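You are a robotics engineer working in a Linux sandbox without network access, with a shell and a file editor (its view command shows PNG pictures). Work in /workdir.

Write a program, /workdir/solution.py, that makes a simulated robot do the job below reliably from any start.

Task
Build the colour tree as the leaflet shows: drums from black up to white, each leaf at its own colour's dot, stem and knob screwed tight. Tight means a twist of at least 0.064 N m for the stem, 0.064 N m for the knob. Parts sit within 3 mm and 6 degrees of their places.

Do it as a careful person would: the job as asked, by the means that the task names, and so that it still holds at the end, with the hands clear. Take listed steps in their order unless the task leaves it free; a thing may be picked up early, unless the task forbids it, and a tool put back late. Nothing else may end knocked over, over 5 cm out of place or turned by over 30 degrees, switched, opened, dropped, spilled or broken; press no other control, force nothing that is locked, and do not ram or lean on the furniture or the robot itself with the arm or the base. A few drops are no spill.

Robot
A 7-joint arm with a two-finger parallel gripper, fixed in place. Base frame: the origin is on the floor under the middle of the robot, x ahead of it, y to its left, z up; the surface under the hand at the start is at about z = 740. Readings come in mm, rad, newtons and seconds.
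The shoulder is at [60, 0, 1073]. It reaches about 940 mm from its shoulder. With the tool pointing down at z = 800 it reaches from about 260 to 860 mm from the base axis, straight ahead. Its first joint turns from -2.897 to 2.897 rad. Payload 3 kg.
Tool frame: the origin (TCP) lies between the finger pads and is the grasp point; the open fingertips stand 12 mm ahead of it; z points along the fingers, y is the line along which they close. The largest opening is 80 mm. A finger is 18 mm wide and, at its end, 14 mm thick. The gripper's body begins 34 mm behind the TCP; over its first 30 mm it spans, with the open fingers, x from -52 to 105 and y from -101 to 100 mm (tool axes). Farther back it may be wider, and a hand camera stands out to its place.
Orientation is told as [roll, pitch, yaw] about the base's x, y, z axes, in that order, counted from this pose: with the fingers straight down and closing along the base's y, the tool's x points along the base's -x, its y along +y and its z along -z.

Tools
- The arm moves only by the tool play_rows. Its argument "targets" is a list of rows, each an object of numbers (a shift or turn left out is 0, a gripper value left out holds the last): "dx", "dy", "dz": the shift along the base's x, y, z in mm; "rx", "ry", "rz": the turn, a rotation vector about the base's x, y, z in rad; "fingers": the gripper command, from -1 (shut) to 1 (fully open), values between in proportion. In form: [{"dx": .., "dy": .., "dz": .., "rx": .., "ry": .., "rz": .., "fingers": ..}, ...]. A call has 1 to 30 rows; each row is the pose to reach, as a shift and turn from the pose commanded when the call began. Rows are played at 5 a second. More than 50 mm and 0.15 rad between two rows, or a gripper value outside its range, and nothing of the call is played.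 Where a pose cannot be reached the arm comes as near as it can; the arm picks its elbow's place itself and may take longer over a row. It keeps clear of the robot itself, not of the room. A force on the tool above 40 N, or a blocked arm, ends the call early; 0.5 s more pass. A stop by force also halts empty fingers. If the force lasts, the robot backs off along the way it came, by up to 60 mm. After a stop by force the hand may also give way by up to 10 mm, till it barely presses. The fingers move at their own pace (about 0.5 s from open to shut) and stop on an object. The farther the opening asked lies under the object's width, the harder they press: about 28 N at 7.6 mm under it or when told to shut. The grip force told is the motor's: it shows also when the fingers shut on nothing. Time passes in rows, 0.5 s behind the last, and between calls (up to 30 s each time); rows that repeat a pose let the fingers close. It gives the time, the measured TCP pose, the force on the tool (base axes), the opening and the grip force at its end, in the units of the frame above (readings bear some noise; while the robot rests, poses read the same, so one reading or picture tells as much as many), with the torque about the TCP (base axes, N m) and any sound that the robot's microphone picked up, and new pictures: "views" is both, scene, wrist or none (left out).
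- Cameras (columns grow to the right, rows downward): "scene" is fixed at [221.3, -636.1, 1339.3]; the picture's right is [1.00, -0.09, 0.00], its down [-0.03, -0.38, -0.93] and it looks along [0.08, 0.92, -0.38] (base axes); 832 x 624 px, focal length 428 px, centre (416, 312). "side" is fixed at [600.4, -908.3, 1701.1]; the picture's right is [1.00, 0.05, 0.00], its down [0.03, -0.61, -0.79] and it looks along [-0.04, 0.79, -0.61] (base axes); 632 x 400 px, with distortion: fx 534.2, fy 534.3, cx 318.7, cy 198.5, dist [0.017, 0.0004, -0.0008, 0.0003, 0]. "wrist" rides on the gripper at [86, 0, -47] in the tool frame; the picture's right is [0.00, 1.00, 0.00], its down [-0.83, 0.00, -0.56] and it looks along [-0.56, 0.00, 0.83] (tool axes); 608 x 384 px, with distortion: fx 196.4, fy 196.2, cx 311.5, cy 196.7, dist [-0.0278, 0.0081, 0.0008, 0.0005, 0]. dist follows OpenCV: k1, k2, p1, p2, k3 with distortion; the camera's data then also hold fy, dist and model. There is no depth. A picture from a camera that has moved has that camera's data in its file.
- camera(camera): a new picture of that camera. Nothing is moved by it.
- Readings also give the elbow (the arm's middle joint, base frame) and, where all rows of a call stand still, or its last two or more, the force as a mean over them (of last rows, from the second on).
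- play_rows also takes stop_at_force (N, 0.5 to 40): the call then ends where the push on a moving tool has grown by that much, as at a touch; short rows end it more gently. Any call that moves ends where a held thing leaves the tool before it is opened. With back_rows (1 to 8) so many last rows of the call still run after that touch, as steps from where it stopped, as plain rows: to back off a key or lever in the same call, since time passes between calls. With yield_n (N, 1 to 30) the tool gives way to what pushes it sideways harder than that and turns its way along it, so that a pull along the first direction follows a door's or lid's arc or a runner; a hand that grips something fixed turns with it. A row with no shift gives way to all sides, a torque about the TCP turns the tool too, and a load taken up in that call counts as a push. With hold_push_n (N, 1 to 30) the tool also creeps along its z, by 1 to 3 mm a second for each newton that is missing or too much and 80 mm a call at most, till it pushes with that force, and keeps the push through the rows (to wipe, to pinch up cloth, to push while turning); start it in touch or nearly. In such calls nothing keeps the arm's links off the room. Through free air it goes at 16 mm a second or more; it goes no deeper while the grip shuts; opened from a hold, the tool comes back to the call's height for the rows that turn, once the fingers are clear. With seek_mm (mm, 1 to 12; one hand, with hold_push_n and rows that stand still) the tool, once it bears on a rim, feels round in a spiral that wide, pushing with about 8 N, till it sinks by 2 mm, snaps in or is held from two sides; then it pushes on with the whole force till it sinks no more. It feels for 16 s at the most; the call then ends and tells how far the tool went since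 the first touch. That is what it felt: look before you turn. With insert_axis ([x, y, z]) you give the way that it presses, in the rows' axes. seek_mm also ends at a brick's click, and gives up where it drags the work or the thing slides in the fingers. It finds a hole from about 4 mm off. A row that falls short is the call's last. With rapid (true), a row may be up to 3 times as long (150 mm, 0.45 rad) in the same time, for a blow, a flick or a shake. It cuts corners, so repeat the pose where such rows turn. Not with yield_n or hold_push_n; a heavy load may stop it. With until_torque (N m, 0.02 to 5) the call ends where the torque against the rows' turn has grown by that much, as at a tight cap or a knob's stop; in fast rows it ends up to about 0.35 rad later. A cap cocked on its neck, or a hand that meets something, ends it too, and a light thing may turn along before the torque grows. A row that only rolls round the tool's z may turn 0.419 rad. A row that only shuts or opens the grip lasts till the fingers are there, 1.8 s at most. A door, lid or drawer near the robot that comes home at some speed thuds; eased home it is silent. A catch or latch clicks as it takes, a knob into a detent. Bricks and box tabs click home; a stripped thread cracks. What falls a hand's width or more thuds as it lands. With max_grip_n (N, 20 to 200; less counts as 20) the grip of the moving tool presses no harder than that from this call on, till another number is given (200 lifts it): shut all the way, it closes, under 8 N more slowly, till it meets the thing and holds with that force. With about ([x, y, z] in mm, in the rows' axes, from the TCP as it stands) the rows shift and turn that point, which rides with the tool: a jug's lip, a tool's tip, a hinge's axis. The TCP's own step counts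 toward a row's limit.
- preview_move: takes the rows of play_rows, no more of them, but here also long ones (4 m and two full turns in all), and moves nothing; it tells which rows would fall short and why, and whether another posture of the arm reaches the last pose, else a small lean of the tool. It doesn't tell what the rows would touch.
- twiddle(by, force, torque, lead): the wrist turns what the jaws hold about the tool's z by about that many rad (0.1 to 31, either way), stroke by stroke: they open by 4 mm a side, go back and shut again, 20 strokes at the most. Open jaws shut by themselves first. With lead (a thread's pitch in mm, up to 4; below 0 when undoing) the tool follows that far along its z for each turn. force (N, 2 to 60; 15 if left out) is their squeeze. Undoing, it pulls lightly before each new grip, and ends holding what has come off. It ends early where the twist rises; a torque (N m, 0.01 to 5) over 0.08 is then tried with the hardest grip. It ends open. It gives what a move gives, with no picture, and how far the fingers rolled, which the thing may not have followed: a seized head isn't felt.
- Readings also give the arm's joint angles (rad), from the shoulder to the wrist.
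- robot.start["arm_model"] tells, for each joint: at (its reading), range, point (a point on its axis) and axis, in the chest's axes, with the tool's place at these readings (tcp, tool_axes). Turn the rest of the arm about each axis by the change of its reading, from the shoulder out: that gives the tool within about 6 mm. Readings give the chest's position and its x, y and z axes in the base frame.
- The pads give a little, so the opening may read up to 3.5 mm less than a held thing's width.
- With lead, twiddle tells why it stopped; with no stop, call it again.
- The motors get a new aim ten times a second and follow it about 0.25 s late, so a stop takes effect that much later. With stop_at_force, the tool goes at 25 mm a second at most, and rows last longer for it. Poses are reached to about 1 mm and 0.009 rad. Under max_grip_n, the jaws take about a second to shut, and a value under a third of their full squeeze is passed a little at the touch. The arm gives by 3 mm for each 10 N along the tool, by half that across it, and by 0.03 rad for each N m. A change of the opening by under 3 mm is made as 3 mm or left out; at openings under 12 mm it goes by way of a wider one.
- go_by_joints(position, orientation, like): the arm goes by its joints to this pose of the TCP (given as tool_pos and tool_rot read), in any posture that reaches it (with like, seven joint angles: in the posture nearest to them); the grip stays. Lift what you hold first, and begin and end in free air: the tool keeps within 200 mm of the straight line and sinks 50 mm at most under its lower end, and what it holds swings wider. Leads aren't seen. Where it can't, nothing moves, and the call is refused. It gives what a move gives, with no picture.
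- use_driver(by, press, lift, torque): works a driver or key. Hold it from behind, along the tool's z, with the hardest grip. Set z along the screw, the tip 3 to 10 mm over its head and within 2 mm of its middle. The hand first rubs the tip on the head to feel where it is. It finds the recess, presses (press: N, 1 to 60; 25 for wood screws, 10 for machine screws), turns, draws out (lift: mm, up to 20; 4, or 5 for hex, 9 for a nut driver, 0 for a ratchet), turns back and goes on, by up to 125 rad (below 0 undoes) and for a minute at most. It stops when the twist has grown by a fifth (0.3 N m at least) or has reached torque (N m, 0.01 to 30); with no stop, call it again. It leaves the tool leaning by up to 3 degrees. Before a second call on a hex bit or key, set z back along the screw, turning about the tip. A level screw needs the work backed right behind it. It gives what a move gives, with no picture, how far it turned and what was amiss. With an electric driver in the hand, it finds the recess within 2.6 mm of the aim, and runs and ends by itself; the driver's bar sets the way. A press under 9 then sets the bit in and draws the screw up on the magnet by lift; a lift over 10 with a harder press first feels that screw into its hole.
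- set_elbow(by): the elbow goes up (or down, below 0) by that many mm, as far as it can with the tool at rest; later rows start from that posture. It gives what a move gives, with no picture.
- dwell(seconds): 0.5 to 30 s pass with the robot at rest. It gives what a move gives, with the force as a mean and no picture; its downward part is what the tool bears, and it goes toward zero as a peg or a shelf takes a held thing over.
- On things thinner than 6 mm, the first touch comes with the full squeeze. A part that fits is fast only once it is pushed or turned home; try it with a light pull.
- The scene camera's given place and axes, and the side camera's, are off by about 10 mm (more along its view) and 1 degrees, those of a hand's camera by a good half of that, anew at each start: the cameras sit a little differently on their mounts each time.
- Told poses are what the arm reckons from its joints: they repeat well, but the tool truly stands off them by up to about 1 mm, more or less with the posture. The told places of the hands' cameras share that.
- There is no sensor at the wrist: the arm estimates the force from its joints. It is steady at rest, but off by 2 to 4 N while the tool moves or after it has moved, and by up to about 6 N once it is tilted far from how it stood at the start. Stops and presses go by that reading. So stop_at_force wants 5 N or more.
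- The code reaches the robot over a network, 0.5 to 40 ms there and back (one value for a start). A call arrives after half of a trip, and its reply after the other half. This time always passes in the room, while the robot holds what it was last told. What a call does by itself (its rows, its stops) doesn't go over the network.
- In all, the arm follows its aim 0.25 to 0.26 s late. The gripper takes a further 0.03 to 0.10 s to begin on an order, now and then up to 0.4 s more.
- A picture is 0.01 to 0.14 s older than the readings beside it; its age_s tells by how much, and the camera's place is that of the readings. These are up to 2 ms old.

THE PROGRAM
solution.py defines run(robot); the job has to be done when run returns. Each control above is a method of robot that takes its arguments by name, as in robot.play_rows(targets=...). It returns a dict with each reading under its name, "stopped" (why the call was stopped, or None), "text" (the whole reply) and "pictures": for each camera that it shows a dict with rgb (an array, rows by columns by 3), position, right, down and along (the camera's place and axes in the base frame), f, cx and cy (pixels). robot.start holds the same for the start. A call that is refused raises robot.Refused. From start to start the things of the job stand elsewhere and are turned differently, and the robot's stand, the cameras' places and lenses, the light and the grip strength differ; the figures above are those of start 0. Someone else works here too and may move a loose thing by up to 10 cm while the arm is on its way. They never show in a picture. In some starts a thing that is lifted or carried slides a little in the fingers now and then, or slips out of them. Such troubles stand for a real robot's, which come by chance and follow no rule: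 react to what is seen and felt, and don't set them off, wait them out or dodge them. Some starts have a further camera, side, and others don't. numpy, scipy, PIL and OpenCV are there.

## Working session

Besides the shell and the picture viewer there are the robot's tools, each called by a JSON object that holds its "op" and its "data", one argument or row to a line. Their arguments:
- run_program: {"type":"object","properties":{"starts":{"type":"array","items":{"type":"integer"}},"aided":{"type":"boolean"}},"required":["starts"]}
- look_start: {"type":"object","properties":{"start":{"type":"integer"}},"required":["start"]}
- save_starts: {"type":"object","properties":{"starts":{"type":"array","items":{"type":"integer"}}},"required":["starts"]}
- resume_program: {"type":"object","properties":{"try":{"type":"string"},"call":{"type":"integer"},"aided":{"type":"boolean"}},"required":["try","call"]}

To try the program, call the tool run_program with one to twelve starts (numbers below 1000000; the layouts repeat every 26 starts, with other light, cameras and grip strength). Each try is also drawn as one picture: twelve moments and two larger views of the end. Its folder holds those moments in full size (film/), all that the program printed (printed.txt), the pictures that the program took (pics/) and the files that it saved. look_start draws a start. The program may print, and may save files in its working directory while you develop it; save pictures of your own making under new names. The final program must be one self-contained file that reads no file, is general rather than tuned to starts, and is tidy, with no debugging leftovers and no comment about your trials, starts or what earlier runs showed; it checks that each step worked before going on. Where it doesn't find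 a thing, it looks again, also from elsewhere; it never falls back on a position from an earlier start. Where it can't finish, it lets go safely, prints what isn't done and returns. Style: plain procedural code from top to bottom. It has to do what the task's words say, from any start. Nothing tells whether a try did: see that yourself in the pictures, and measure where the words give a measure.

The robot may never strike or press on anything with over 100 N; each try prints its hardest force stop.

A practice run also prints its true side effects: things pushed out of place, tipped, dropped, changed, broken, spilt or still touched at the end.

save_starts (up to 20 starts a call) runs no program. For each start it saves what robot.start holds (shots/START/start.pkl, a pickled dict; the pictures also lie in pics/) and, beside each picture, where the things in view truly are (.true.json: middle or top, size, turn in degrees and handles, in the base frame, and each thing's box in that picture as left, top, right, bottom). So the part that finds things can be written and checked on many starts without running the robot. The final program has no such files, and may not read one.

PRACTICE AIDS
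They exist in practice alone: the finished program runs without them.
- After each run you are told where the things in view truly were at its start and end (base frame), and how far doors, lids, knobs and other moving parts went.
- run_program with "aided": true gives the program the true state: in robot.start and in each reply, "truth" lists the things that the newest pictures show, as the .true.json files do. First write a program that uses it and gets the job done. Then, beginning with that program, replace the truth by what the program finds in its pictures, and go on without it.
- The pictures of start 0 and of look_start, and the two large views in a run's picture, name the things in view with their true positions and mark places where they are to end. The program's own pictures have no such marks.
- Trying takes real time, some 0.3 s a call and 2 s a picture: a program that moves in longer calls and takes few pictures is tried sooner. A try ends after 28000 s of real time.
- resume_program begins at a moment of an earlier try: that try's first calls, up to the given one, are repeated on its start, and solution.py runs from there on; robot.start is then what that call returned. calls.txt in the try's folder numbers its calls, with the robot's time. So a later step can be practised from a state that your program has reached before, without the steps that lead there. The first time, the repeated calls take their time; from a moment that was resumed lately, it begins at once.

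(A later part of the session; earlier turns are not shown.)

```bash
cd /workdir; wc -l src/*.py; cat mk.sh; cat src/00_head.py src/90_main.py
```

```text
   66 src/00_head.py
  137 src/10_geo.py
  185 src/15_move.py
  106 src/20_base.py
   38 src/30_survey.py
  164 src/40_round.py
  225 src/50_leaves.py
  103 src/60_room.py
  185 src/70_rounds.py
  218 src/80_planting.py
  362 src/85_fallen.py
   47 src/90_main.py
 1836 total
#!/bin/bash
# mk.sh [experiment]  : builds solution.py with the debug helpers
cd /workdir; cat src/[0-9]*.py dev/dbg.py $1 > solution.py; python3 -m py_compile solution.py
"""Builds the colour tree: stem, five drums, ten leaves, crown disc and knob.

Everything is found with the wrist camera, which is first calibrated on the dots of the base.
Lengths are in mm and angles in rad. A hand attitude is (yaw, pitch, roll): at zero pitch and
roll the fingers point down, and the camera looks from behind them along the yaw.
"""
from types import SimpleNamespace

import cv2
import numpy as np
from scipy.ndimage import distance_transform_edt, gaussian_filter1d, map_coordinates
from scipy.optimize import least_squares
from scipy.spatial import cKDTree
from scipy.spatial.transform import Rotation

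TABLE = 740.0
BASE_TOP, BASE_RADIUS = TABLE + 24, 104.0
DOT_Z, DOT_RING, DOT_RADIUS = BASE_TOP + 0.4, 98.0, 5.25
DOTS = {  # counter-clockwise round the base, with their usual look
    'green': (25, 81, 37), 'teal': (21, 100, 101), 'light blue': (32, 113, 165),
    'dark blue': (30, 48, 107), 'purple': (85, 48, 109), 'pink': (175, 56, 100),
    'red': (144, 18, 6), 'orange': (162, 67, 6), 'yellow': (154, 123, 11), 'lime': (91, 111, 16)}
DOT_ANGLES = np.arange(10) * np.pi / 5
LEAVES = {  # in the leaflet's order, with the cells of each row from the top down
    'light blue': (3, 5, 4, 3, 2), 'teal': (3, 4, 4, 3, 2), 'green': (3, 4, 5, 3, 2),
    'dark blue': (3, 3, 4, 5, 4), 'lime': (4, 5, 3, 2, 1), 'purple': (3, 4, 4, 5, 3),
    'yellow': (5, 4, 3, 2, 1), 'pink': (4, 5, 4, 3, 2), 'red': (3, 4, 5, 4, 2),
    'orange': (3, 5, 4, 2, 1)}

CELL, ROW, FOOT_LENGTH, LEAF_HEIGHT, LEAF_HALF = 17.0, 24.0, 68.0, 133.0, 2.0
RACK_FLOOR, RACK_TOP, RACK_PITCH = TABLE + 6, TABLE + 26, 38.0
SLOT_FLOOR, SLOT_START = BASE_TOP - 14, 22.5
DRUMS = ('black drum', 'dark grey drum', 'mid grey drum', 'pale grey drum', 'white drum')
DRUM_HEIGHT = 24.0
STACK_TOP, STEM_SHOULDER, STEM_TIP = BASE_TOP + 120, BASE_TOP + 134, BASE_TOP + 145.8
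KINDS = {'stem': 'holder', **dict.fromkeys(DRUMS, 'drum'), 'crown': 'crown', 'knob': 'knob'}
SHAPES = {  # outlines of the round parts as (radius, height); the stem stands in a holder
    'drum': ((19.8, 0), (19.8, 24)), 'knob': ((13.9, 0), (15.1, 13.5), (13.4, 19), (7, 23)),
    'holder': ((25.5, 0), (25.5, 20)), 'crown': ((35.8, 0), (35.8, 3.5))}
CIRCLES = {'drum': ((19.8, 24), (6.2, 24)), 'crown': ((14, 14), (6.3, 14)), 'knob': (), 'holder': ()}  # edges on top
GRIPS = {'holder': (144, 11), 'drum': (15, 38), 'crown': (17, 27), 'knob': (16, 28)}  # height, width
LEAF_GRIP, GRIP_OUT = 118.0, 37.0  # from a leaf's foot, and from its straight edge
FACE_GRIP = np.diag([1.0, -1.0, -1.0])  # the tool's axes in a leaf's frame
OVERHANG, SIDE_LIFT = 38.0, 170.0
TWIST = 0.1
SWEEP = ((0, 3, 0), (-1.5, 3, 0.05), (-3, 3, 0.1), (-3, 2, 0.15), (-3, 0.5, 0.15), (-3, -0.5, 0.15),
         (-2, -1, 0.15), (-1, -1.2, 0.15), (0, -1.2, 0.15), (1, -1.5, 0.15), (2, -1.7, 0.15), (2, -1.7, 0.15),
         (1, -2, 0.12), (1, -2, 0.09), (1, -2, 0.06), (1, -2, 0.03), (1, -2, 0), (0, -2.5, 0), (0, -2.5, 0))

SHOULDER = np.array([60.0, 0.0, 1073.0])
CAMERA_IN_TOOL = np.array([85.8, 0.0, -46.8])
CAMERA_AXIS = np.array([-0.562, 0.0, 0.827])
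FINGER = [(x, out, z, 5) for x in (-4, 4) for out in (5, 9) for z in (7, 0)] + [(0, 10, -10, 10), (0, 13, -22, 13)]
HAND = [(0, y, z, 28) for y in range(-76, 77, 19) for z in (-59, -90)] + [  # balls (x, y, z, radius)
    (88, 0, -52, 22), (55, 0, -72, 14), (-34, 0, -56, 18), (0, 0, -135, 52), (0, 0, -200, 70)]
UP = np.array([0.0, 0.0, 1.0])
CLEAR, HIGH = TABLE + 215, TABLE + 335  # heights that clear the tree, and also the leaflet
SPARE = 20.0

job = SimpleNamespace()


class Stuck(Exception):
    """A step can't be finished."""


# ---------------------------------------------------------------- the job

def put_back(name):
    """Sets a part that is still held down on the table."""
    if job.reply['grip_force'] > 5 and job.opening > 1:
        if name in LEAVES:
            lay_leaf_down(name)
        else:
            p, attitude = job.taken
            travel(p + 35 * UP, attitude, HIGH - 30)
            move(p - 2 * UP, attitude, step=3, stop_at_force=6)
            let_go(job.opening + 12)


def install(name):
    fit = {'stem': fit_stem, 'crown': fit_crown, 'knob': fit_knob}.get(name, fit_drum if name in DRUMS else fit_leaf_in_base)
    trace('=====', name, job.reply['time_s']); job.now = name; dump_state('state_%s.pkl' % name)
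    for _ in range(3):
        if fit(name):
            let_go(job.opening + 10)
            job.done.append(name)
            return
        put_back(name)
        take_stock(but=name)
    raise Stuck(f'the {name} could not be fitted')


def run(robot):
    job.robot, job.mount = robot, np.zeros(7)
    job.parts, job.slots, job.home, job.done = {}, {}, {}, []
    note(robot.start)
    steps = ['stem', *DRUMS, *LEAVES, 'crown', 'knob']
    try:
        take_stock(find_base())
        for name in steps:
            install(name)
            if name in ('orange', 'knob'):
                for turn in (-0.6, 0.9):
                    look_at(at_height(job.base, 840), 240, (azimuth(job.base) + turn, 0.3, 0), clear=CLEAR, opening=80)
    except (Stuck, robot.Refused) as trouble:
        print(f'Stopped: {trouble}.')
        put_back(steps[len(job.done)])
    move(at_height(job.tcp, max(HIGH, job.tcp[2])))
    left = [name for name in steps if name not in job.done]
    print('Not done: ' + ', '.join(left) if left else 'The colour tree is built.')
```

```bash
cd /workdir; cat src/15_move.py src/70_rounds.py
```

```text
# ---------------------------------------------------------------- moving

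def note(reply, aim=None):
    """Keeps the newest readings, and the pose last commanded: aim, or else the one read."""
    job.reply, job.opening = reply, reply['opening']
    job.tcp = np.array(reply['tool_pos'], float)
    job.tool = tool_axes(np.array(reply['tool_rot'])[::-1])
    job.attitude = attitude_of(job.tool)
    around = azimuth(job.tcp) - reply['joint angles'][6]
    job.attitude[0] = around + wrap(job.attitude[0] - around)
    job.aim = aim or (job.tcp, job.tool)
    return reply['stopped']


def within_wrist_range(attitude, p):
    """The same attitude, its yaw counted so that the wrist can take it at p."""
    middle = azimuth(p) + np.pi / 4
    return np.array([middle + wrap(attitude[0] - middle), attitude[1], attitude[2]])


def spare_reach(p, attitude):
    """How many mm the arm has left before it is stretched out, at that pose or at each of many."""
    along = tool_axes(attitude)[..., 2]
    to_wrist = np.asarray(p) - 207 * along - SHOULDER
    lengthwise = np.sum(to_wrist * along, -1)
    crosswise = np.linalg.norm(to_wrist - lengthwise[..., None] * along, axis=-1)
    return 717 - np.hypot(lengthwise, crosswise - 88)


def wrist_angles(p, tools):
    """About how far the last three joints are turned at each of many poses, with the elbow up."""
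    along = tools[:, :, 2]
    wrist = flange = p - 207 * along - SHOULDER
    for _ in range(3):
        outward, length = heading(np.arctan2(wrist[:, 1], wrist[:, 0])), np.linalg.norm(wrist, axis=1)
        at_wrist = np.arccos(np.clip((length ** 2 + 47620) / (786 * length), -1, 1))
        slope = (np.arccos(-wrist[:, 2] / length) - at_wrist - 0.21)[:, None]
        forearm, level = np.sin(slope) * outward - np.cos(slope) * UP, np.cross(UP, outward)
        inward, aside = dot(np.cross(forearm, along), level), dot(along, level)
        way = np.where((inward < 0) & (np.abs(aside) < 0.3), -1, 1)
        hinge = way[:, None] * np.cross(forearm, along) + 0.05 * level
        wrist = flange + 88 * np.cross(hinge, along) / np.linalg.norm(hinge, axis=1, keepdims=True)
    roll = np.arctan2(dot(hinge, tools[:, :, 0]), dot(hinge, tools[:, :, 1]))
    return (np.arctan2(way * aside, way * inward + 0.05), way * np.arccos(dot(forearm, along)),
            wrap(roll + np.pi / 4) - np.pi / 4)


def spare_room(p, tools):
    """How far the arm is from its limits at each of many poses; 1 rad of the wrist counts as 100 mm."""
    _, bend, roll = wrist_angles(p, tools)
    return np.min([spare_reach(p, attitude_of(tools)) - SPARE, 100 * (bend + 0.55),
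                   100 * (2.8 - np.abs(roll + np.pi / 4))], 0)


def drawn_in(p, attitude):
    """The place p, drawn toward the robot as far as the arm's reach asks."""
    while spare_reach(p, attitude) < 12 and apart(p, SHOULDER) > 300:
        p = p - 2 * heading(azimuth(p))
    return p


def finger_command(opening):
    return float(np.clip(opening / 40 - 1, -1, 1))


def play(poses, opening=None, picture=False, **options):
    """Plays a list of (position, tool axes); tells why it was stopped, if it was."""
    for first in range(0, len(poses), 30):
        part, rows = poses[first:first + 30], []
        for p, axes in part:
            values = np.r_[p - job.aim[0], turn_between(job.aim[1], axes)]
            rows.append(dict(zip(('dx', 'dy', 'dz', 'rx', 'ry', 'rz'), map(float, values))))
            if opening is not None:
                rows[-1]['fingers'] = finger_command(opening)
        if picture and first + 30 >= len(poses):
            options['views'] = 'wrist'
        stopped = note(job.robot.play_rows(targets=rows, **options))
        trace('play', job.tcp, job.attitude, 'err', job.tcp - p, 'F', job.reply['ft_force'], job.opening, (stopped or '')[:60], 't', job.reply['time_s'], 'q3', job.reply['joint angles'][2])
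        error, twist = job.tcp - p, turn_between(axes, job.tool)
        if stopped or np.linalg.norm(error) > 5 or np.linalg.norm(twist) > 0.04:
            return stopped or 'short'
        trust = 0.0 if 'stop_at_force' in options else 0.4
        job.aim = (p + trust * error, turned(trust * twist) @ axes)
    return None


def path(p, attitude, step, swing, near):
    """Poses in even steps from the tool's pose to another; shorter ones with the arm stretched."""
    shift, turn = np.asarray(p, float) - job.tcp, np.asarray(attitude, float) - job.attitude
    count = max(1, np.ceil(np.linalg.norm(shift) / step), np.ceil(np.linalg.norm(turn) / swing))
    poses, t = [], 0.0
    while t < 1 - 1e-6:
        spare = spare_reach(job.tcp + shift * t, job.attitude + turn * t)
        t = min(1.0, t + np.clip(spare / 60, min(1.0, 8 / step), 1) / count)
        place, way = job.tcp + shift * t, job.attitude + turn * t
        poses.append((drawn_in(place, way) if near else place, tool_axes(way)))
    return poses


def move(p, attitude=None, step=45.0, swing=0.13, rest=0, near=False, **options):
    """Goes straight to a pose and rests there for so many rows; tells why it was stopped, if it was.

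    With near, the way bends toward the robot where it would be out of reach.
    """
    attitude = job.attitude if attitude is None else np.asarray(attitude, float)
    for _ in range(4):
        poses = path(p, attitude, step, swing, near)
        stopped = play(poses + poses[-1:] * rest, **options)
        if stopped != 'short':
            break
        trace('short', [l for l in job.reply['text'].split('\n') if 'reach' in l or 'joint a' in l])
        step, swing = step / 2, swing / 2
    return stopped


def go(pose, **options):
    return move(pose[0], within_wrist_range(attitude_of(pose[1]), pose[0]), **options)


def take_posture(p, attitude):
    """Goes by the joints to a pose, in the posture that has the elbow over the hand."""
    joints, tool = job.reply['joint angles'], tool_axes(attitude)
    like = [azimuth(p - 207 * tool[:, 2]), joints[1], 0.0, joints[3], *np.ravel(wrist_angles(p[None], tool[None]))]
    try:
        note(job.robot.go_by_joints(position=p.tolist(), orientation=list(wrap(np.array(attitude[::-1]))), like=like))
    except job.robot.Refused:
        note(job.robot.set_elbow(by=100))
    trace('elbow', np.array(job.reply['joint angles']), job.tcp, job.attitude, job.reply['time_s'])


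def raise_elbow():
    """Brings an elbow that has wandered sideways back over the hand."""
    joints = job.reply['joint angles']
    if abs(joints[2]) > 0.3 and -3.6 < wrist_angles(job.tcp[None], job.tool[None])[2][0] < 2.03:
        if abs(joints[1] * joints[2]) > 0.2:
            move(job.tcp + 50 * abs(joints[1] * joints[2]) * UP)
        take_posture(job.tcp, job.attitude)


def travel(p, attitude, clear=HIGH, **options):
    """Goes to a pose by way of the height clear, where nothing stands in the way."""
    attitude = within_wrist_range(attitude, p)
    for _ in range(2):
        stopped = job.tcp[2] < clear - 5 and move(at_height(job.tcp, clear), near=True)
        stopped = stopped or move(at_height(p, max(p[2], clear)), attitude, near=True)
        if stopped != 'short':
            break
        toward = azimuth(job.tcp)
        take_posture(at_height(SHOULDER + 500 * heading(toward), HIGH + 60), (toward, 0.0, 0.0))
    raise_elbow()
    return stopped or move(p, attitude, rest=2, **options)


def set_fingers(opening):
    note(job.robot.play_rows(targets=[{'fingers': finger_command(opening)}] * 2), job.aim)
    return job.opening


def snapshot():
    """A picture from where the hand is now."""
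    if 'wrist' not in (job.reply.get('pictures') or {}):
        note(job.robot.play_rows(targets=[{}], views='wrist'), job.aim)
    view = view_of(job.reply)
    keep(view)
    return view


def look_from(p, attitude, **options):
    travel(p, attitude, picture=True, **options)
    return snapshot()


def look_at(target, distance, attitude, **options):
    """A picture from that distance, with the target a little before the picture's middle."""
    axes = tool_axes(np.asarray(attitude, float))
    aim = turned([0, 0.2, 0]) @ CAMERA_AXIS
    return look_from(drawn_in(target - axes @ (CAMERA_IN_TOOL + aim * distance), attitude), attitude, **options)


def look_round(angle, radius, pitch=0.2):
    """A picture from high up, looking outward from the robot at that azimuth."""
    p = at_height(SHOULDER + radius * heading(angle), HIGH)
    return look_from(p, (angle, pitch, 0), opening=80)


# ---------------------------------------------------------------- handling the round parts

def holding(width):
    return max(width - 4, 1) < job.opening < width + 3.5


def sight_round(name, view, reach):
    """Corrects a round part's place from a close view; tells whether it is there."""
    foot, score = fit_round([view], job.parts[name], KINDS[name], reach)
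    foot, score = fit_round([view], foot, KINDS[name], 2.4)
    trace('sight', name, foot, foot - job.parts[name], score)
    if score > 0.14:
        job.parts[name] = foot
    return score > 0.14


def pick_round(name):
    """Takes a round part off the table; job.held is then its foot in the tool's frame."""
    height, width = GRIPS[KINDS[name]]
    pitches, blocked = [0.0] if name == 'stem' else np.arange(-9, 10) * 0.09, []
    for _ in range(5):
        if name not in job.parts:
            take_stock()
            continue
        attitude, gap = roomiest_attitude(job.parts[name] + height * UP, width + 11, [name], pitches, blocked)
        view = look_from(at_height(job.parts[name], CLEAR), attitude, clear=CLEAR, opening=80)
        there = sight_round(name, view, 9.0)
        if there:
            above = job.parts[name] + (height + 36) * UP
            move(above, attitude, step=30, rest=2, opening=width + 22, picture=True)
            there = sight_round(name, snapshot(), 4.0)
        if not there:
            take_stock()
            continue
        grip = job.parts[name] + (height + 4 * abs(attitude[1])) * UP
        move(grip + 26 * UP, attitude, opening=width + 11)
        if move(grip, attitude, step=5, rest=2, stop_at_force=8):
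            blocked.append(attitude)
            continue
        set_fingers(0)
        job.held, job.taken = (job.parts[name] - job.tcp) @ job.tool * [1, 0, 1], (job.tcp, attitude)
        trace('held', name, job.held, job.opening)
        if not holding(width):
            let_go(width + 22)
            take_stock()
            continue
        move(job.tcp + 25 * UP, attitude, step=8)
        move(at_height(job.tcp, HIGH - 40 if name == 'stem' else CLEAR), attitude)
        if job.opening > 1:
            return
        take_stock()
    raise Stuck(f'the {name} could not be picked up')


def check_base(view):
    """Makes sure of the base's pose, and looks for it anew if it isn't where it was."""
    if update_base(view):
        return True
    score, base = search_base(view, job.base, 150, job.base[2])
    if score > 1.2:
        job.base, base = base, job.base
        if update_base(view):
            return True
        job.base = base
    return False


def over_middle(z, attitude, x=0.0, y=0.0, tilt=0.0):
    """The tool's pose that has the held part's foot at height z, so far off the base's middle."""
    along, across = heading(attitude[0]), heading(attitude[0] + np.pi / 2)
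    tool = turned(-tilt * along) @ tool_axes(attitude)
    return at_height(job.base, z) + x * along + y * across - tool @ job.held, tool


def foot_in_hand():
    return job.tcp + job.tool @ job.held


def sight_held_round(name, view):
    """Measures how far along the finger pads the foot of a round part lies."""
    foot = view.tcp + view.tool @ job.held
    if name == 'stem':
        seen, score = fit_stem_end(view, foot)
    else:
        seen, score = fit_round([view], fit_round([view], foot, KINDS[name], 6.0)[0], KINDS[name], 1.6)
    trace('in hand', name, (seen - view.tcp) @ view.tool, job.held, score)
    back = np.cross(view.tool[:, 1], -UP)
    shift = (seen - foot) @ back
    if KINDS[name] in ('drum', 'crown'):  # with their sides hidden they look a little too far off
        shift += 1.3 - np.clip((shift + 1.3) / 2, -1, 1)
    if score > 0.1:
        job.held = job.held + shift * back @ view.tool


def thread_on(name, rim, through, bottom):
    """Lowers the held part onto the base's axis from above rim, to bottom at most.

    The part first touches rim off its middle, which tells whether it has slid in the fingers.
    It is on once its foot gets below the height through. Where it bears on an edge before that,
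    it is tilted and swept across till its low side catches, and then righted.
    """
    width, way = GRIPS[KINDS[name]][1], 1 if name == 'stem' else -1
    attitude = roomiest_attitude(over_middle(bottom, job.attitude)[0], width + 12, [name, 'stem'], [job.taken[1][1]])[0]
    if travel(over_middle(rim + 22, attitude)[0], attitude, max(job.tcp[2], CLEAR + 10)):
        return False
    for x in (0, 0, 1.5, -1.5, 3, -3):
        go(over_middle(rim + 20, attitude), step=10, rest=2, picture=True)
        if not holding(width):
            return False
        view = snapshot()
        check_base(view)
        go(over_middle(rim + 16, attitude, 0, 10), step=10)
        if go(over_middle(rim - 6, attitude, 0, 10), step=4, stop_at_force=6) and holding(width):
            trace('slid', name, foot_in_hand()[2] - rim)
            job.held = job.held + (rim - foot_in_hand()[2]) * UP @ job.tool
        go(over_middle(rim + 4, attitude, 0, 10), step=5)
        sight_held_round(name, view)
        go(over_middle(rim + 4, attitude, x), step=5, rest=1)
        for sweep in range(3):
            go(over_middle(bottom, attitude, x), step=3, stop_at_force=6)
            z = foot_in_hand()[2]
            trace('felt', name, x, z, job.reply['ft_force'], bool(job.reply['stopped']))
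            if z < through or not holding(width):
                return holding(width)
            if sweep < 2:
                play([over_middle(z + up, attitude, x, way * y, tilt) for y, up, tilt in SWEEP])
    return False


def let_go(opening):
    set_fingers(opening)
    move(job.tcp + 20 * UP, step=10)
    move(at_height(job.tcp, max(CLEAR, job.tcp[2])))


def screw_tight(name):
    """Turns the held part till it bears the tightening twist."""
    for _ in range(5):
        note(job.robot.twiddle(by=31, force=20, torque=TWIST, lead=1.0))
        brief('twiddle')
        if 'rose to the torque' in job.reply['text']:
            return True
    raise Stuck(f'the {name} turns without getting tight')


def set_down_nearer(name):
    """Stands the held part on the freest spot near the robot."""
    spots = level_grid(at_height(job.base, TABLE), 300, 10.0).reshape(-1, 3)
    spots = spots[np.abs(np.linalg.norm((spots - SHOULDER)[:, :2], axis=1) - 560) < 150]
    gaps = np.linalg.norm((spots[:, None] - obstacles([name]))[..., :2], axis=2).min(1)
    gaps[np.linalg.norm(spots - at_height(job.base, TABLE), axis=1) < BASE_RADIUS] = 0
    gaps[covered(job.views, spots) > 0.4] = 0
    spot = spots[np.argmax(np.minimum(gaps, 110) - 0.05 * np.linalg.norm(spots - job.parts[name], axis=1))]
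    attitude = roomiest_attitude(spot - job.tool @ job.held, 50, [name], [job.taken[1][1]])[0]
    p = spot - tool_axes(attitude) @ job.held
    travel(p + 15 * UP, attitude, CLEAR)
    move(p - 4 * UP, attitude, step=3, stop_at_force=6)
    job.parts[name] = at_height(job.tcp + job.tool @ job.held, TABLE)
    let_go(job.opening + 20)


def fit_stem(name):
    pick_round('stem')
    job.held[2] -= 8
    return thread_on('stem', BASE_TOP, BASE_TOP - 5, BASE_TOP - 12) and screw_tight('stem')


def fit_drum(name):
    pick_round(name)
    return thread_on(name, STEM_TIP, STEM_SHOULDER - 8, STEM_TIP - 48)


def fit_crown(name):
    pick_round('crown')
    return thread_on('crown', STEM_TIP, STACK_TOP + 4, STACK_TOP - 3)


def fit_knob(name):
    pick_round('knob')
    if job.taken[1][1]:
        set_down_nearer('knob')
        pick_round('knob')
    return thread_on('knob', STEM_TIP, STEM_TIP - 2, STEM_SHOULDER) and screw_tight('knob')
```

```bash
cd /workdir; ./mk.sh "dev/seed.py dev/x31.py dev/x34.py"; cat dev/seed.py dev/x31.py dev/x34.py; cat src/40_round.py src/60_room.py
```

```text
SEED=0
# drop every leaf once
_lift=lift_leaf; _dropped=set(); _rng=np.random.default_rng(SEED)
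def lift_leaf(width=4.0):
    if job.now in _dropped: return _lift(width)
    _dropped.add(job.now)
    move(job.aim[0]+28*UP,step=8)
    h=_rng.uniform(10,130); off=_rng.normal(size=3)*[3,3,0]; a=job.attitude+_rng.normal(size=3)*[0.03,0.04,0.03]
    move(drawn_in(job.tcp+h*UP+off,a),a,step=20)
    trace('DROP',job.now,job.tcp)
    set_fingers(20); move(drawn_in(at_height(job.tcp,1030),a)); set_fingers(0)
    return False
def run(robot):
    global _rng
    job.robot, job.mount = robot, np.zeros(7)
    job.parts, job.slots, job.home, job.done = {}, {}, {}, []
    note(robot.start)
    _rng=np.random.default_rng(int(abs(job.tcp[0])*10))
    take_stock(find_base())
    for name in ['stem',*DRUMS]: install(name)
    # drop every second leaf; stop at the first failure, since a leaf left lying is not modelled
    for k,name in enumerate(LEAVES):
        if k%2==int(abs(robot.start['tool_pos'][1]))%2: _dropped.add(name)
        try: install(name); print(name,'ok')
        except Stuck as e: print(name,'FAILED',e); break
# ---------------------------------------------------------------- round parts

def outline(view, foot, rings, ways):
    """Points of the outline of an upright round part, for level directions ways."""
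    eye = camera_pose(view)[0]
    radius, height = np.array(rings, float).T
    scale = 1 / np.maximum(eye[2] - foot[2] - height, 1)
    ring = ((((foot - eye) @ ways.T)[:, None] + radius) * scale).argmax(1)
    return foot + ways * radius[ring, None] + UP * height[ring, None]


def edge_strength(view, points, ways, ticks):
    """How sharply the colour changes at each tick along a line through each point, from 0 to 1."""
    lines = colours_at(view, points[:, None] + ticks[:, None] * ways[:, None])
    pixel = np.linalg.norm(points.mean(0) - view.place) / view.focal[0] / (ticks[1] - ticks[0])
    slope = np.linalg.norm(gaussian_filter1d(lines, 0.5 * pixel, axis=1, order=1), axis=2) * pixel
    return slope / (slope + 0.3 * job.table_colour.mean())


def best_shift(strength, ticks, ways, reach):
    """The level shift that lays an outline on the strongest edges, and their mean strength."""
    shift, rows = np.zeros(3), np.arange(len(ways))
    for half, step in ((reach, 0.8), (0.8, 0.1)):
        shifts = level_grid(shift, half, step).reshape(-1, 3)
        columns = (shifts @ ways.T - ticks[0]) / (ticks[1] - ticks[0])
        score = map_coordinates(strength, [np.broadcast_to(rows, columns.shape), columns], order=1).mean(1)
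        shift = shifts[score.argmax()]
    return shift, score.max()


def fit_round(views, foot, kind, reach):
    """Where a round part of that kind stands near foot, and how well its outline stands out."""
    ring = heading(np.arange(40) * np.pi / 20)
    ticks = np.arange(-1.5 * reach - 6, 1.5 * reach + 6, 0.25)
    circles = [foot + radius * ring + height * UP for radius, height in CIRCLES[kind] if radius > reach]
    strength, ways, rim = [], [], []
    for view in views:
        for k, points in enumerate([outline(view, foot, SHAPES[kind], ring)] + circles):
            seen = in_sight(view, points)
            if seen.sum() >= 16:
                strength.append(edge_strength(view, points[seen], ring[seen], ticks))
                ways.append(ring[seen])
                rim += [k == 0] * seen.sum()
    if not any(rim):
        return foot, 0.0
    strength, ways = np.concatenate(strength), np.concatenate(ways)
    shift = best_shift(strength, ticks, ways, reach)[0]
    rows, columns = np.arange(len(ways)), (ways @ shift - ticks[0]) / 0.25
    on, outside = (map_coordinates(strength, [rows, columns + out], order=1) for out in (0, 20))
    return foot + shift, max((on - outside)[rim].mean(), (on - outside).mean())


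def unlike_table(view):
    """For each pixel, from 0 to 1, how little it looks like the bare table."""
    ratio = np.log((blurred(view.rgb, 0.7) + 4) / (job.table_colour + 4))
    light = ratio.mean(2)
    hue = np.linalg.norm(ratio - light[..., None], axis=2)
    return np.clip(np.maximum(hue / 0.3, (-light - 0.5) / 0.6), 0, 1).astype(np.float32)


def covered(views, grid):
    """How surely something lies on the table at each point, going by the steepest views of it."""
    total, weights = 1e-6, 1e-6
    for view in views:
        ray = view.place - grid
        steepness = (ray[..., 2] / np.linalg.norm(ray, axis=-1)) ** 8 * in_sight(view, grid)
        unlike = sample(unlike_table(view), project(view, grid))
        weight = steepness * (1.15 - unlike)
        total, weights = total + weight * unlike, weights + weight
    return (total / weights).astype(np.float32)


def blobs(views, middle, half):
    """Places where something small stands on the table."""
    grid = level_grid(at_height(middle, TABLE + 14), half, 2.0)
    taken = covered(views, grid)
    stands_out = np.zeros_like(taken)
    for radius in (11, 17, 30):
        around = [shifted(1 - taken, *way[:2] * (radius + 14) / 2) for way in heading(np.arange(16) * np.pi / 8)]
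        clear = np.sort(around, 0)[3:9].mean(0)
        stands_out = np.maximum(stands_out, blurred(taken, radius / 4) + clear - 1)
    stands_out = blurred(stands_out, 2)
    peaks = (stands_out == cv2.dilate(stands_out, np.ones((15, 15)))) & (stands_out > 0.2)
    order = np.argsort(-stands_out[peaks])[:24]
    return [(at_height(p, TABLE), strength) for p, strength in zip(grid[peaks][order], stands_out[peaks][order])]


def shade(views, foot, inner, outer, height):
    """The colour of a level ring of a part, as a share of the table's colour beside it."""
    ways = heading(np.arange(24) * np.pi / 12)
    ring = np.concatenate([foot + UP * height + ways * radius for radius in (inner, outer)])
    beside = np.concatenate([foot + ways * radius for radius in (52, 66)])
    shares = []
    for view in views:
        steep = (view.place[2] - foot[2]) > 0.9 * apart(view.place, foot)
        if steep and in_sight(view, ring).all():
            around = colours_at(view, beside)
            bare = np.argsort(np.linalg.norm(tint(around) - tint(job.table_colour), axis=1))[:24]
            shares.append(np.median(colours_at(view, ring), 0) / (np.percentile(around[bare], 65, axis=0) + 1))
    return np.median(shares, 0) if shares else np.zeros(3)


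def colour_fits(kind, share):
    """Whether that shade suits the kind: the crown is of brass, the others are grey or black."""
    blueness = share[2] / (share[0] + 1e-3)
    return {'crown': 0 < blueness < 1.05, 'knob': blueness > 1.2 and share[1] < 0.6,
            'drum': blueness > 1.25, 'holder': blueness > 1.25 and share[1] > 0.6}[kind]


def find_round_parts(views, names):
    """Where the named round parts stand. Drums are told apart by their order from dark to light."""
    candidates = []
    for spot, strength in blobs(views, job.base, 700):
        near = [view for view in views if apart(view.place, spot) < 480]
        for kind, rings in SHAPES.items():
            foot, score = fit_round(near, fit_round(near, spot, kind, 10.0)[0], kind, 2.0)
            radius, height = max(rings)
            share = shade(near, foot, 0.55 * radius, 0.8 * radius, height)
            if score > 0.1 and colour_fits(kind, share) and apart(foot, job.base) > BASE_RADIUS + radius - 3:
                candidates.append((score * (0.5 + strength), kind, foot, share[1]))
    found, taken = {kind: [] for kind in SHAPES}, []
    for score, kind, foot, light in sorted(candidates, key=lambda candidate: -candidate[0]):
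        if score > 0.15 and all(apart(foot, other) > 28 for other in taken):
            trace('candidate', kind, score, foot, light)
            found[kind].append((light, foot))
            taken.append(foot)
    parts = {}
    for kind in SHAPES:
        wanted = [name for name in names if KINDS[name] == kind]
        if len(found[kind]) >= len(wanted):
            by_light = sorted(found[kind][:len(wanted)], key=lambda part: part[0])
            parts.update({name: foot for name, (_, foot) in zip(wanted, by_light)})
    return parts


def find_leaflet(views):
    """Points on the leaflet, which is the large thing behind the base and slants back from its foot."""
    middle = at_height(job.base, TABLE)
    grid = level_grid(middle, 500, 4.0)
    others = cKDTree([job.base[:2], *(grip_point(slot)[:2] for slot in job.slots.values())])
    solid = (blurred(covered(views, grid), 2) > 0.7) & ((grid - middle) @ heading(azimuth(middle)) > 0)
    solid &= (others.query(grid[..., :2])[0] > 55) & (np.linalg.norm(grid - middle, axis=2) > 125)
    solid = solid.astype(np.uint8)
    for operation, size in ((cv2.MORPH_CLOSE, 5), (cv2.MORPH_OPEN, 7), (cv2.MORPH_CLOSE, 15)):
        solid = cv2.morphologyEx(solid, operation, cv2.getStructuringElement(cv2.MORPH_ELLIPSE, (size, size)))
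    _, labels, sizes, _ = cv2.connectedComponentsWithStats(solid)
    solid *= sizes[labels, cv2.CC_STAT_AREA] > 2000
    height = 3 * 4 * cv2.distanceTransform(solid, cv2.DIST_L2, 5)[::2, ::2]
    return (grid[::2, ::2] + height[..., None] * UP)[(height > 0) & (height < 290)]


def fit_stem_end(view, end):
    """Where the lower end of the held stem is, near end, from the half of its outline that shows."""
    back = np.arctan2(view.tool[1, 0], view.tool[0, 0])
    rim, sides = np.radians(np.arange(-90, 91, 15)), np.radians([-90, 90] * 4)
    ways = heading(back + np.r_[rim, sides, rim[4:9]])
    rings = [(5.5, 12)] * len(rim) + [(5.5, 17 + 5 * (k // 2)) for k in range(8)] + [(3, 0)] * 5
    radius, height = np.array(rings).T
    ticks = np.arange(-22, 22, 0.25)
    strength = edge_strength(view, end + ways * radius[:, None] + UP * height[:, None], ways, ticks)
    shift, score = best_shift(strength, ticks, ways, 10.0)
    return end + shift, score


# ---------------------------------------------------------------- what stands where

def place_of(name):
    """Where a leaf belongs in the base."""
    angle = job.base[2] + DOT_ANGLES[list(DOTS).index(name)]
    return np.array([*(job.base[:2] + SLOT_START * heading(angle)[:2]), angle])


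def known_pose(name):
    return leaf_pose(place_of(name), SLOT_FLOOR) if name in job.done else leaf_pose(job.slots[name], RACK_FLOOR)


def grip_point(leaf, z=RACK_FLOOR + LEAF_GRIP):
    return at_height(leaf, z) + GRIP_OUT * heading(leaf[2])


def rack_of(name):
    """The names of the leaves that came in the same rack, with their slots counted from this one."""
    numbers = {other: slots_apart(job.home[name], job.home[other]) for other in job.home}
    return {other: number for other, number in numbers.items() if number is not None}


def disc(middle, radius):
    return np.concatenate([middle + r * heading(np.arange(0, 2 * np.pi, 5 / r)) for r in np.arange(radius, 1, -6)])


def obstacles(but=()):
    """Points on the tops of all that stands on the table, but the named things."""
    points = [disc(at_height(job.base, BASE_TOP), BASE_RADIUS + 2), job.leaflet]
    for name, foot in job.parts.items():
        if name not in but and (name not in job.done or name == 'stem'):
            points += [disc(foot + height * UP, radius) for radius, height in SHAPES[KINDS[name]] + CIRCLES[KINDS[name]]]
    if 'stem' not in but:
        points.append(disc(at_height(job.base if 'stem' in job.done else job.parts['stem'], STEM_TIP), 5.5))
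        points.append(disc(at_height(job.base, BASE_TOP + DRUM_HEIGHT * len(set(DRUMS) & set(job.done))), 20))
    for name, slot in job.slots.items():
        if name not in but or 'rack' not in but:
            points += [at_height(rack_slot(slot, side), RACK_TOP) + np.linspace(-8, 76, 15)[:, None] * heading(slot[2])
                       for side in np.linspace(-0.5, 0.5, 7)]
        if name in job.done or name not in but:
            points += [placed(known_pose(name), [(x, y, top) for x in np.arange(right, left - 1, -CELL / 4) for y in (-2, 2)])
                       for left, _, right, top in leaf_boxes(name)[:4]]
    return np.concatenate(points)


def room_without(but):
    """The obstacles as solid columns, in a form that tells the distance to the nearest."""
    tops = obstacles(but)
    layers = [tops - depth * UP for depth in np.arange(0, 150, 6)]
    return cKDTree(np.concatenate([layer[layer[:, 2] > TABLE] for layer in layers]))


def clearances(room, places, tools, opening):
    """For each pose, the least gaps that the fingers and the rest of the hand leave to the room."""
    fingers = [(x, side * (opening / 2 + out), z, radius) for side in (-1, 1) for x, out, z, radius in FINGER]
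    balls = np.array([*fingers, *HAND], float)
    middles = np.asarray(places)[:, None] + balls[:, :3] @ np.swapaxes(tools, 1, 2)
    gaps = np.minimum(room.query(middles, distance_upper_bound=100)[0], 100) - balls[:, 3]
    body = np.minimum(gaps, middles[..., 2] - balls[:, 3] - TABLE)
    return gaps[:, :len(fingers)].min(1), body[:, len(fingers):].min(1)


def table_edge():
    """The point of the table's front edge that is nearest to the robot, and the angle of the way into the table."""
    grid = level_grid(at_height(job.base, TABLE), 760, 3.0)
    taken = blurred(covered(job.views, grid), 1)
    angles, distances = azimuth(job.base) + np.arange(-0.8, 0.8, 0.004), np.arange(150, 560, 1.0)
    sides = heading(angles + np.pi / 2)[:, None] * np.linspace(-400, 400, 41)[:, None]
    lines = SHOULDER + (heading(angles)[:, None] * distances[:, None])[:, :, None] + sides[:, None]
    rise = gaussian_filter1d(sample(taken, (lines - grid[0, 0])[..., :2] / 3).mean(2), 3, order=1)
    angle, distance = np.unravel_index(rise.argmin(), rise.shape)
    return at_height(SHOULDER + distances[distance] * heading(angles[angle]), TABLE), angles[angle]


def roomiest_attitude(p, opening, but, pitches, blocked=()):
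    """The attitude in which the hand reaches p with most room round it, upright if that will do, and that room."""
    options = np.array([(azimuth(p) + turn, pitch, 0) for pitch in pitches for turn in np.arange(-22, 26) * np.pi / 24])
    fingers, body = clearances(room_without(but), [p] * len(options), tool_axes(options), opening)
    gaps = np.minimum(fingers + 6, body)
    spare = np.minimum(spare_room(p, tool_axes(options)), spare_room(at_height(p, CLEAR), tool_axes(options)))
    yaw, pitch = options.T[:2]
    merit = (np.minimum(gaps, 18) + 3 * np.minimum(spare, 0) - 12 * np.abs(pitch) - 3 * (pitch != 0)
             - np.abs(wrap(yaw - azimuth(p) - 0.4)) - 25 * sum(np.abs(wrap(yaw - other[0])) < 0.2 for other in blocked))
    best = merit.argmax()
    trace('attitude', options[best], gaps[best], spare[best])
    return within_wrist_range(options[best], p), min(gaps[best], spare[best] + SPARE)


def take_stock(views=(), but=None):
    """Looks over the table and notes where the parts that are still needed stand."""
    views = list(views) + survey()
    names = [name for name in KINDS if name not in job.done or name == 'stem']
    job.parts.update(find_round_parts(views, names))
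    names = [name for name in LEAVES if name not in job.done and name != but]
    leaves = find_leaves(views, names) if names else {}
    job.home = {**leaves, **job.home}
    for name, leaf in leaves.items():
        move_rack(name, leaf)
    job.slots.update(leaves)
    job.views, job.leaflet = views, find_leaflet(views)
    trace('stock', job.parts, job.slots)
```

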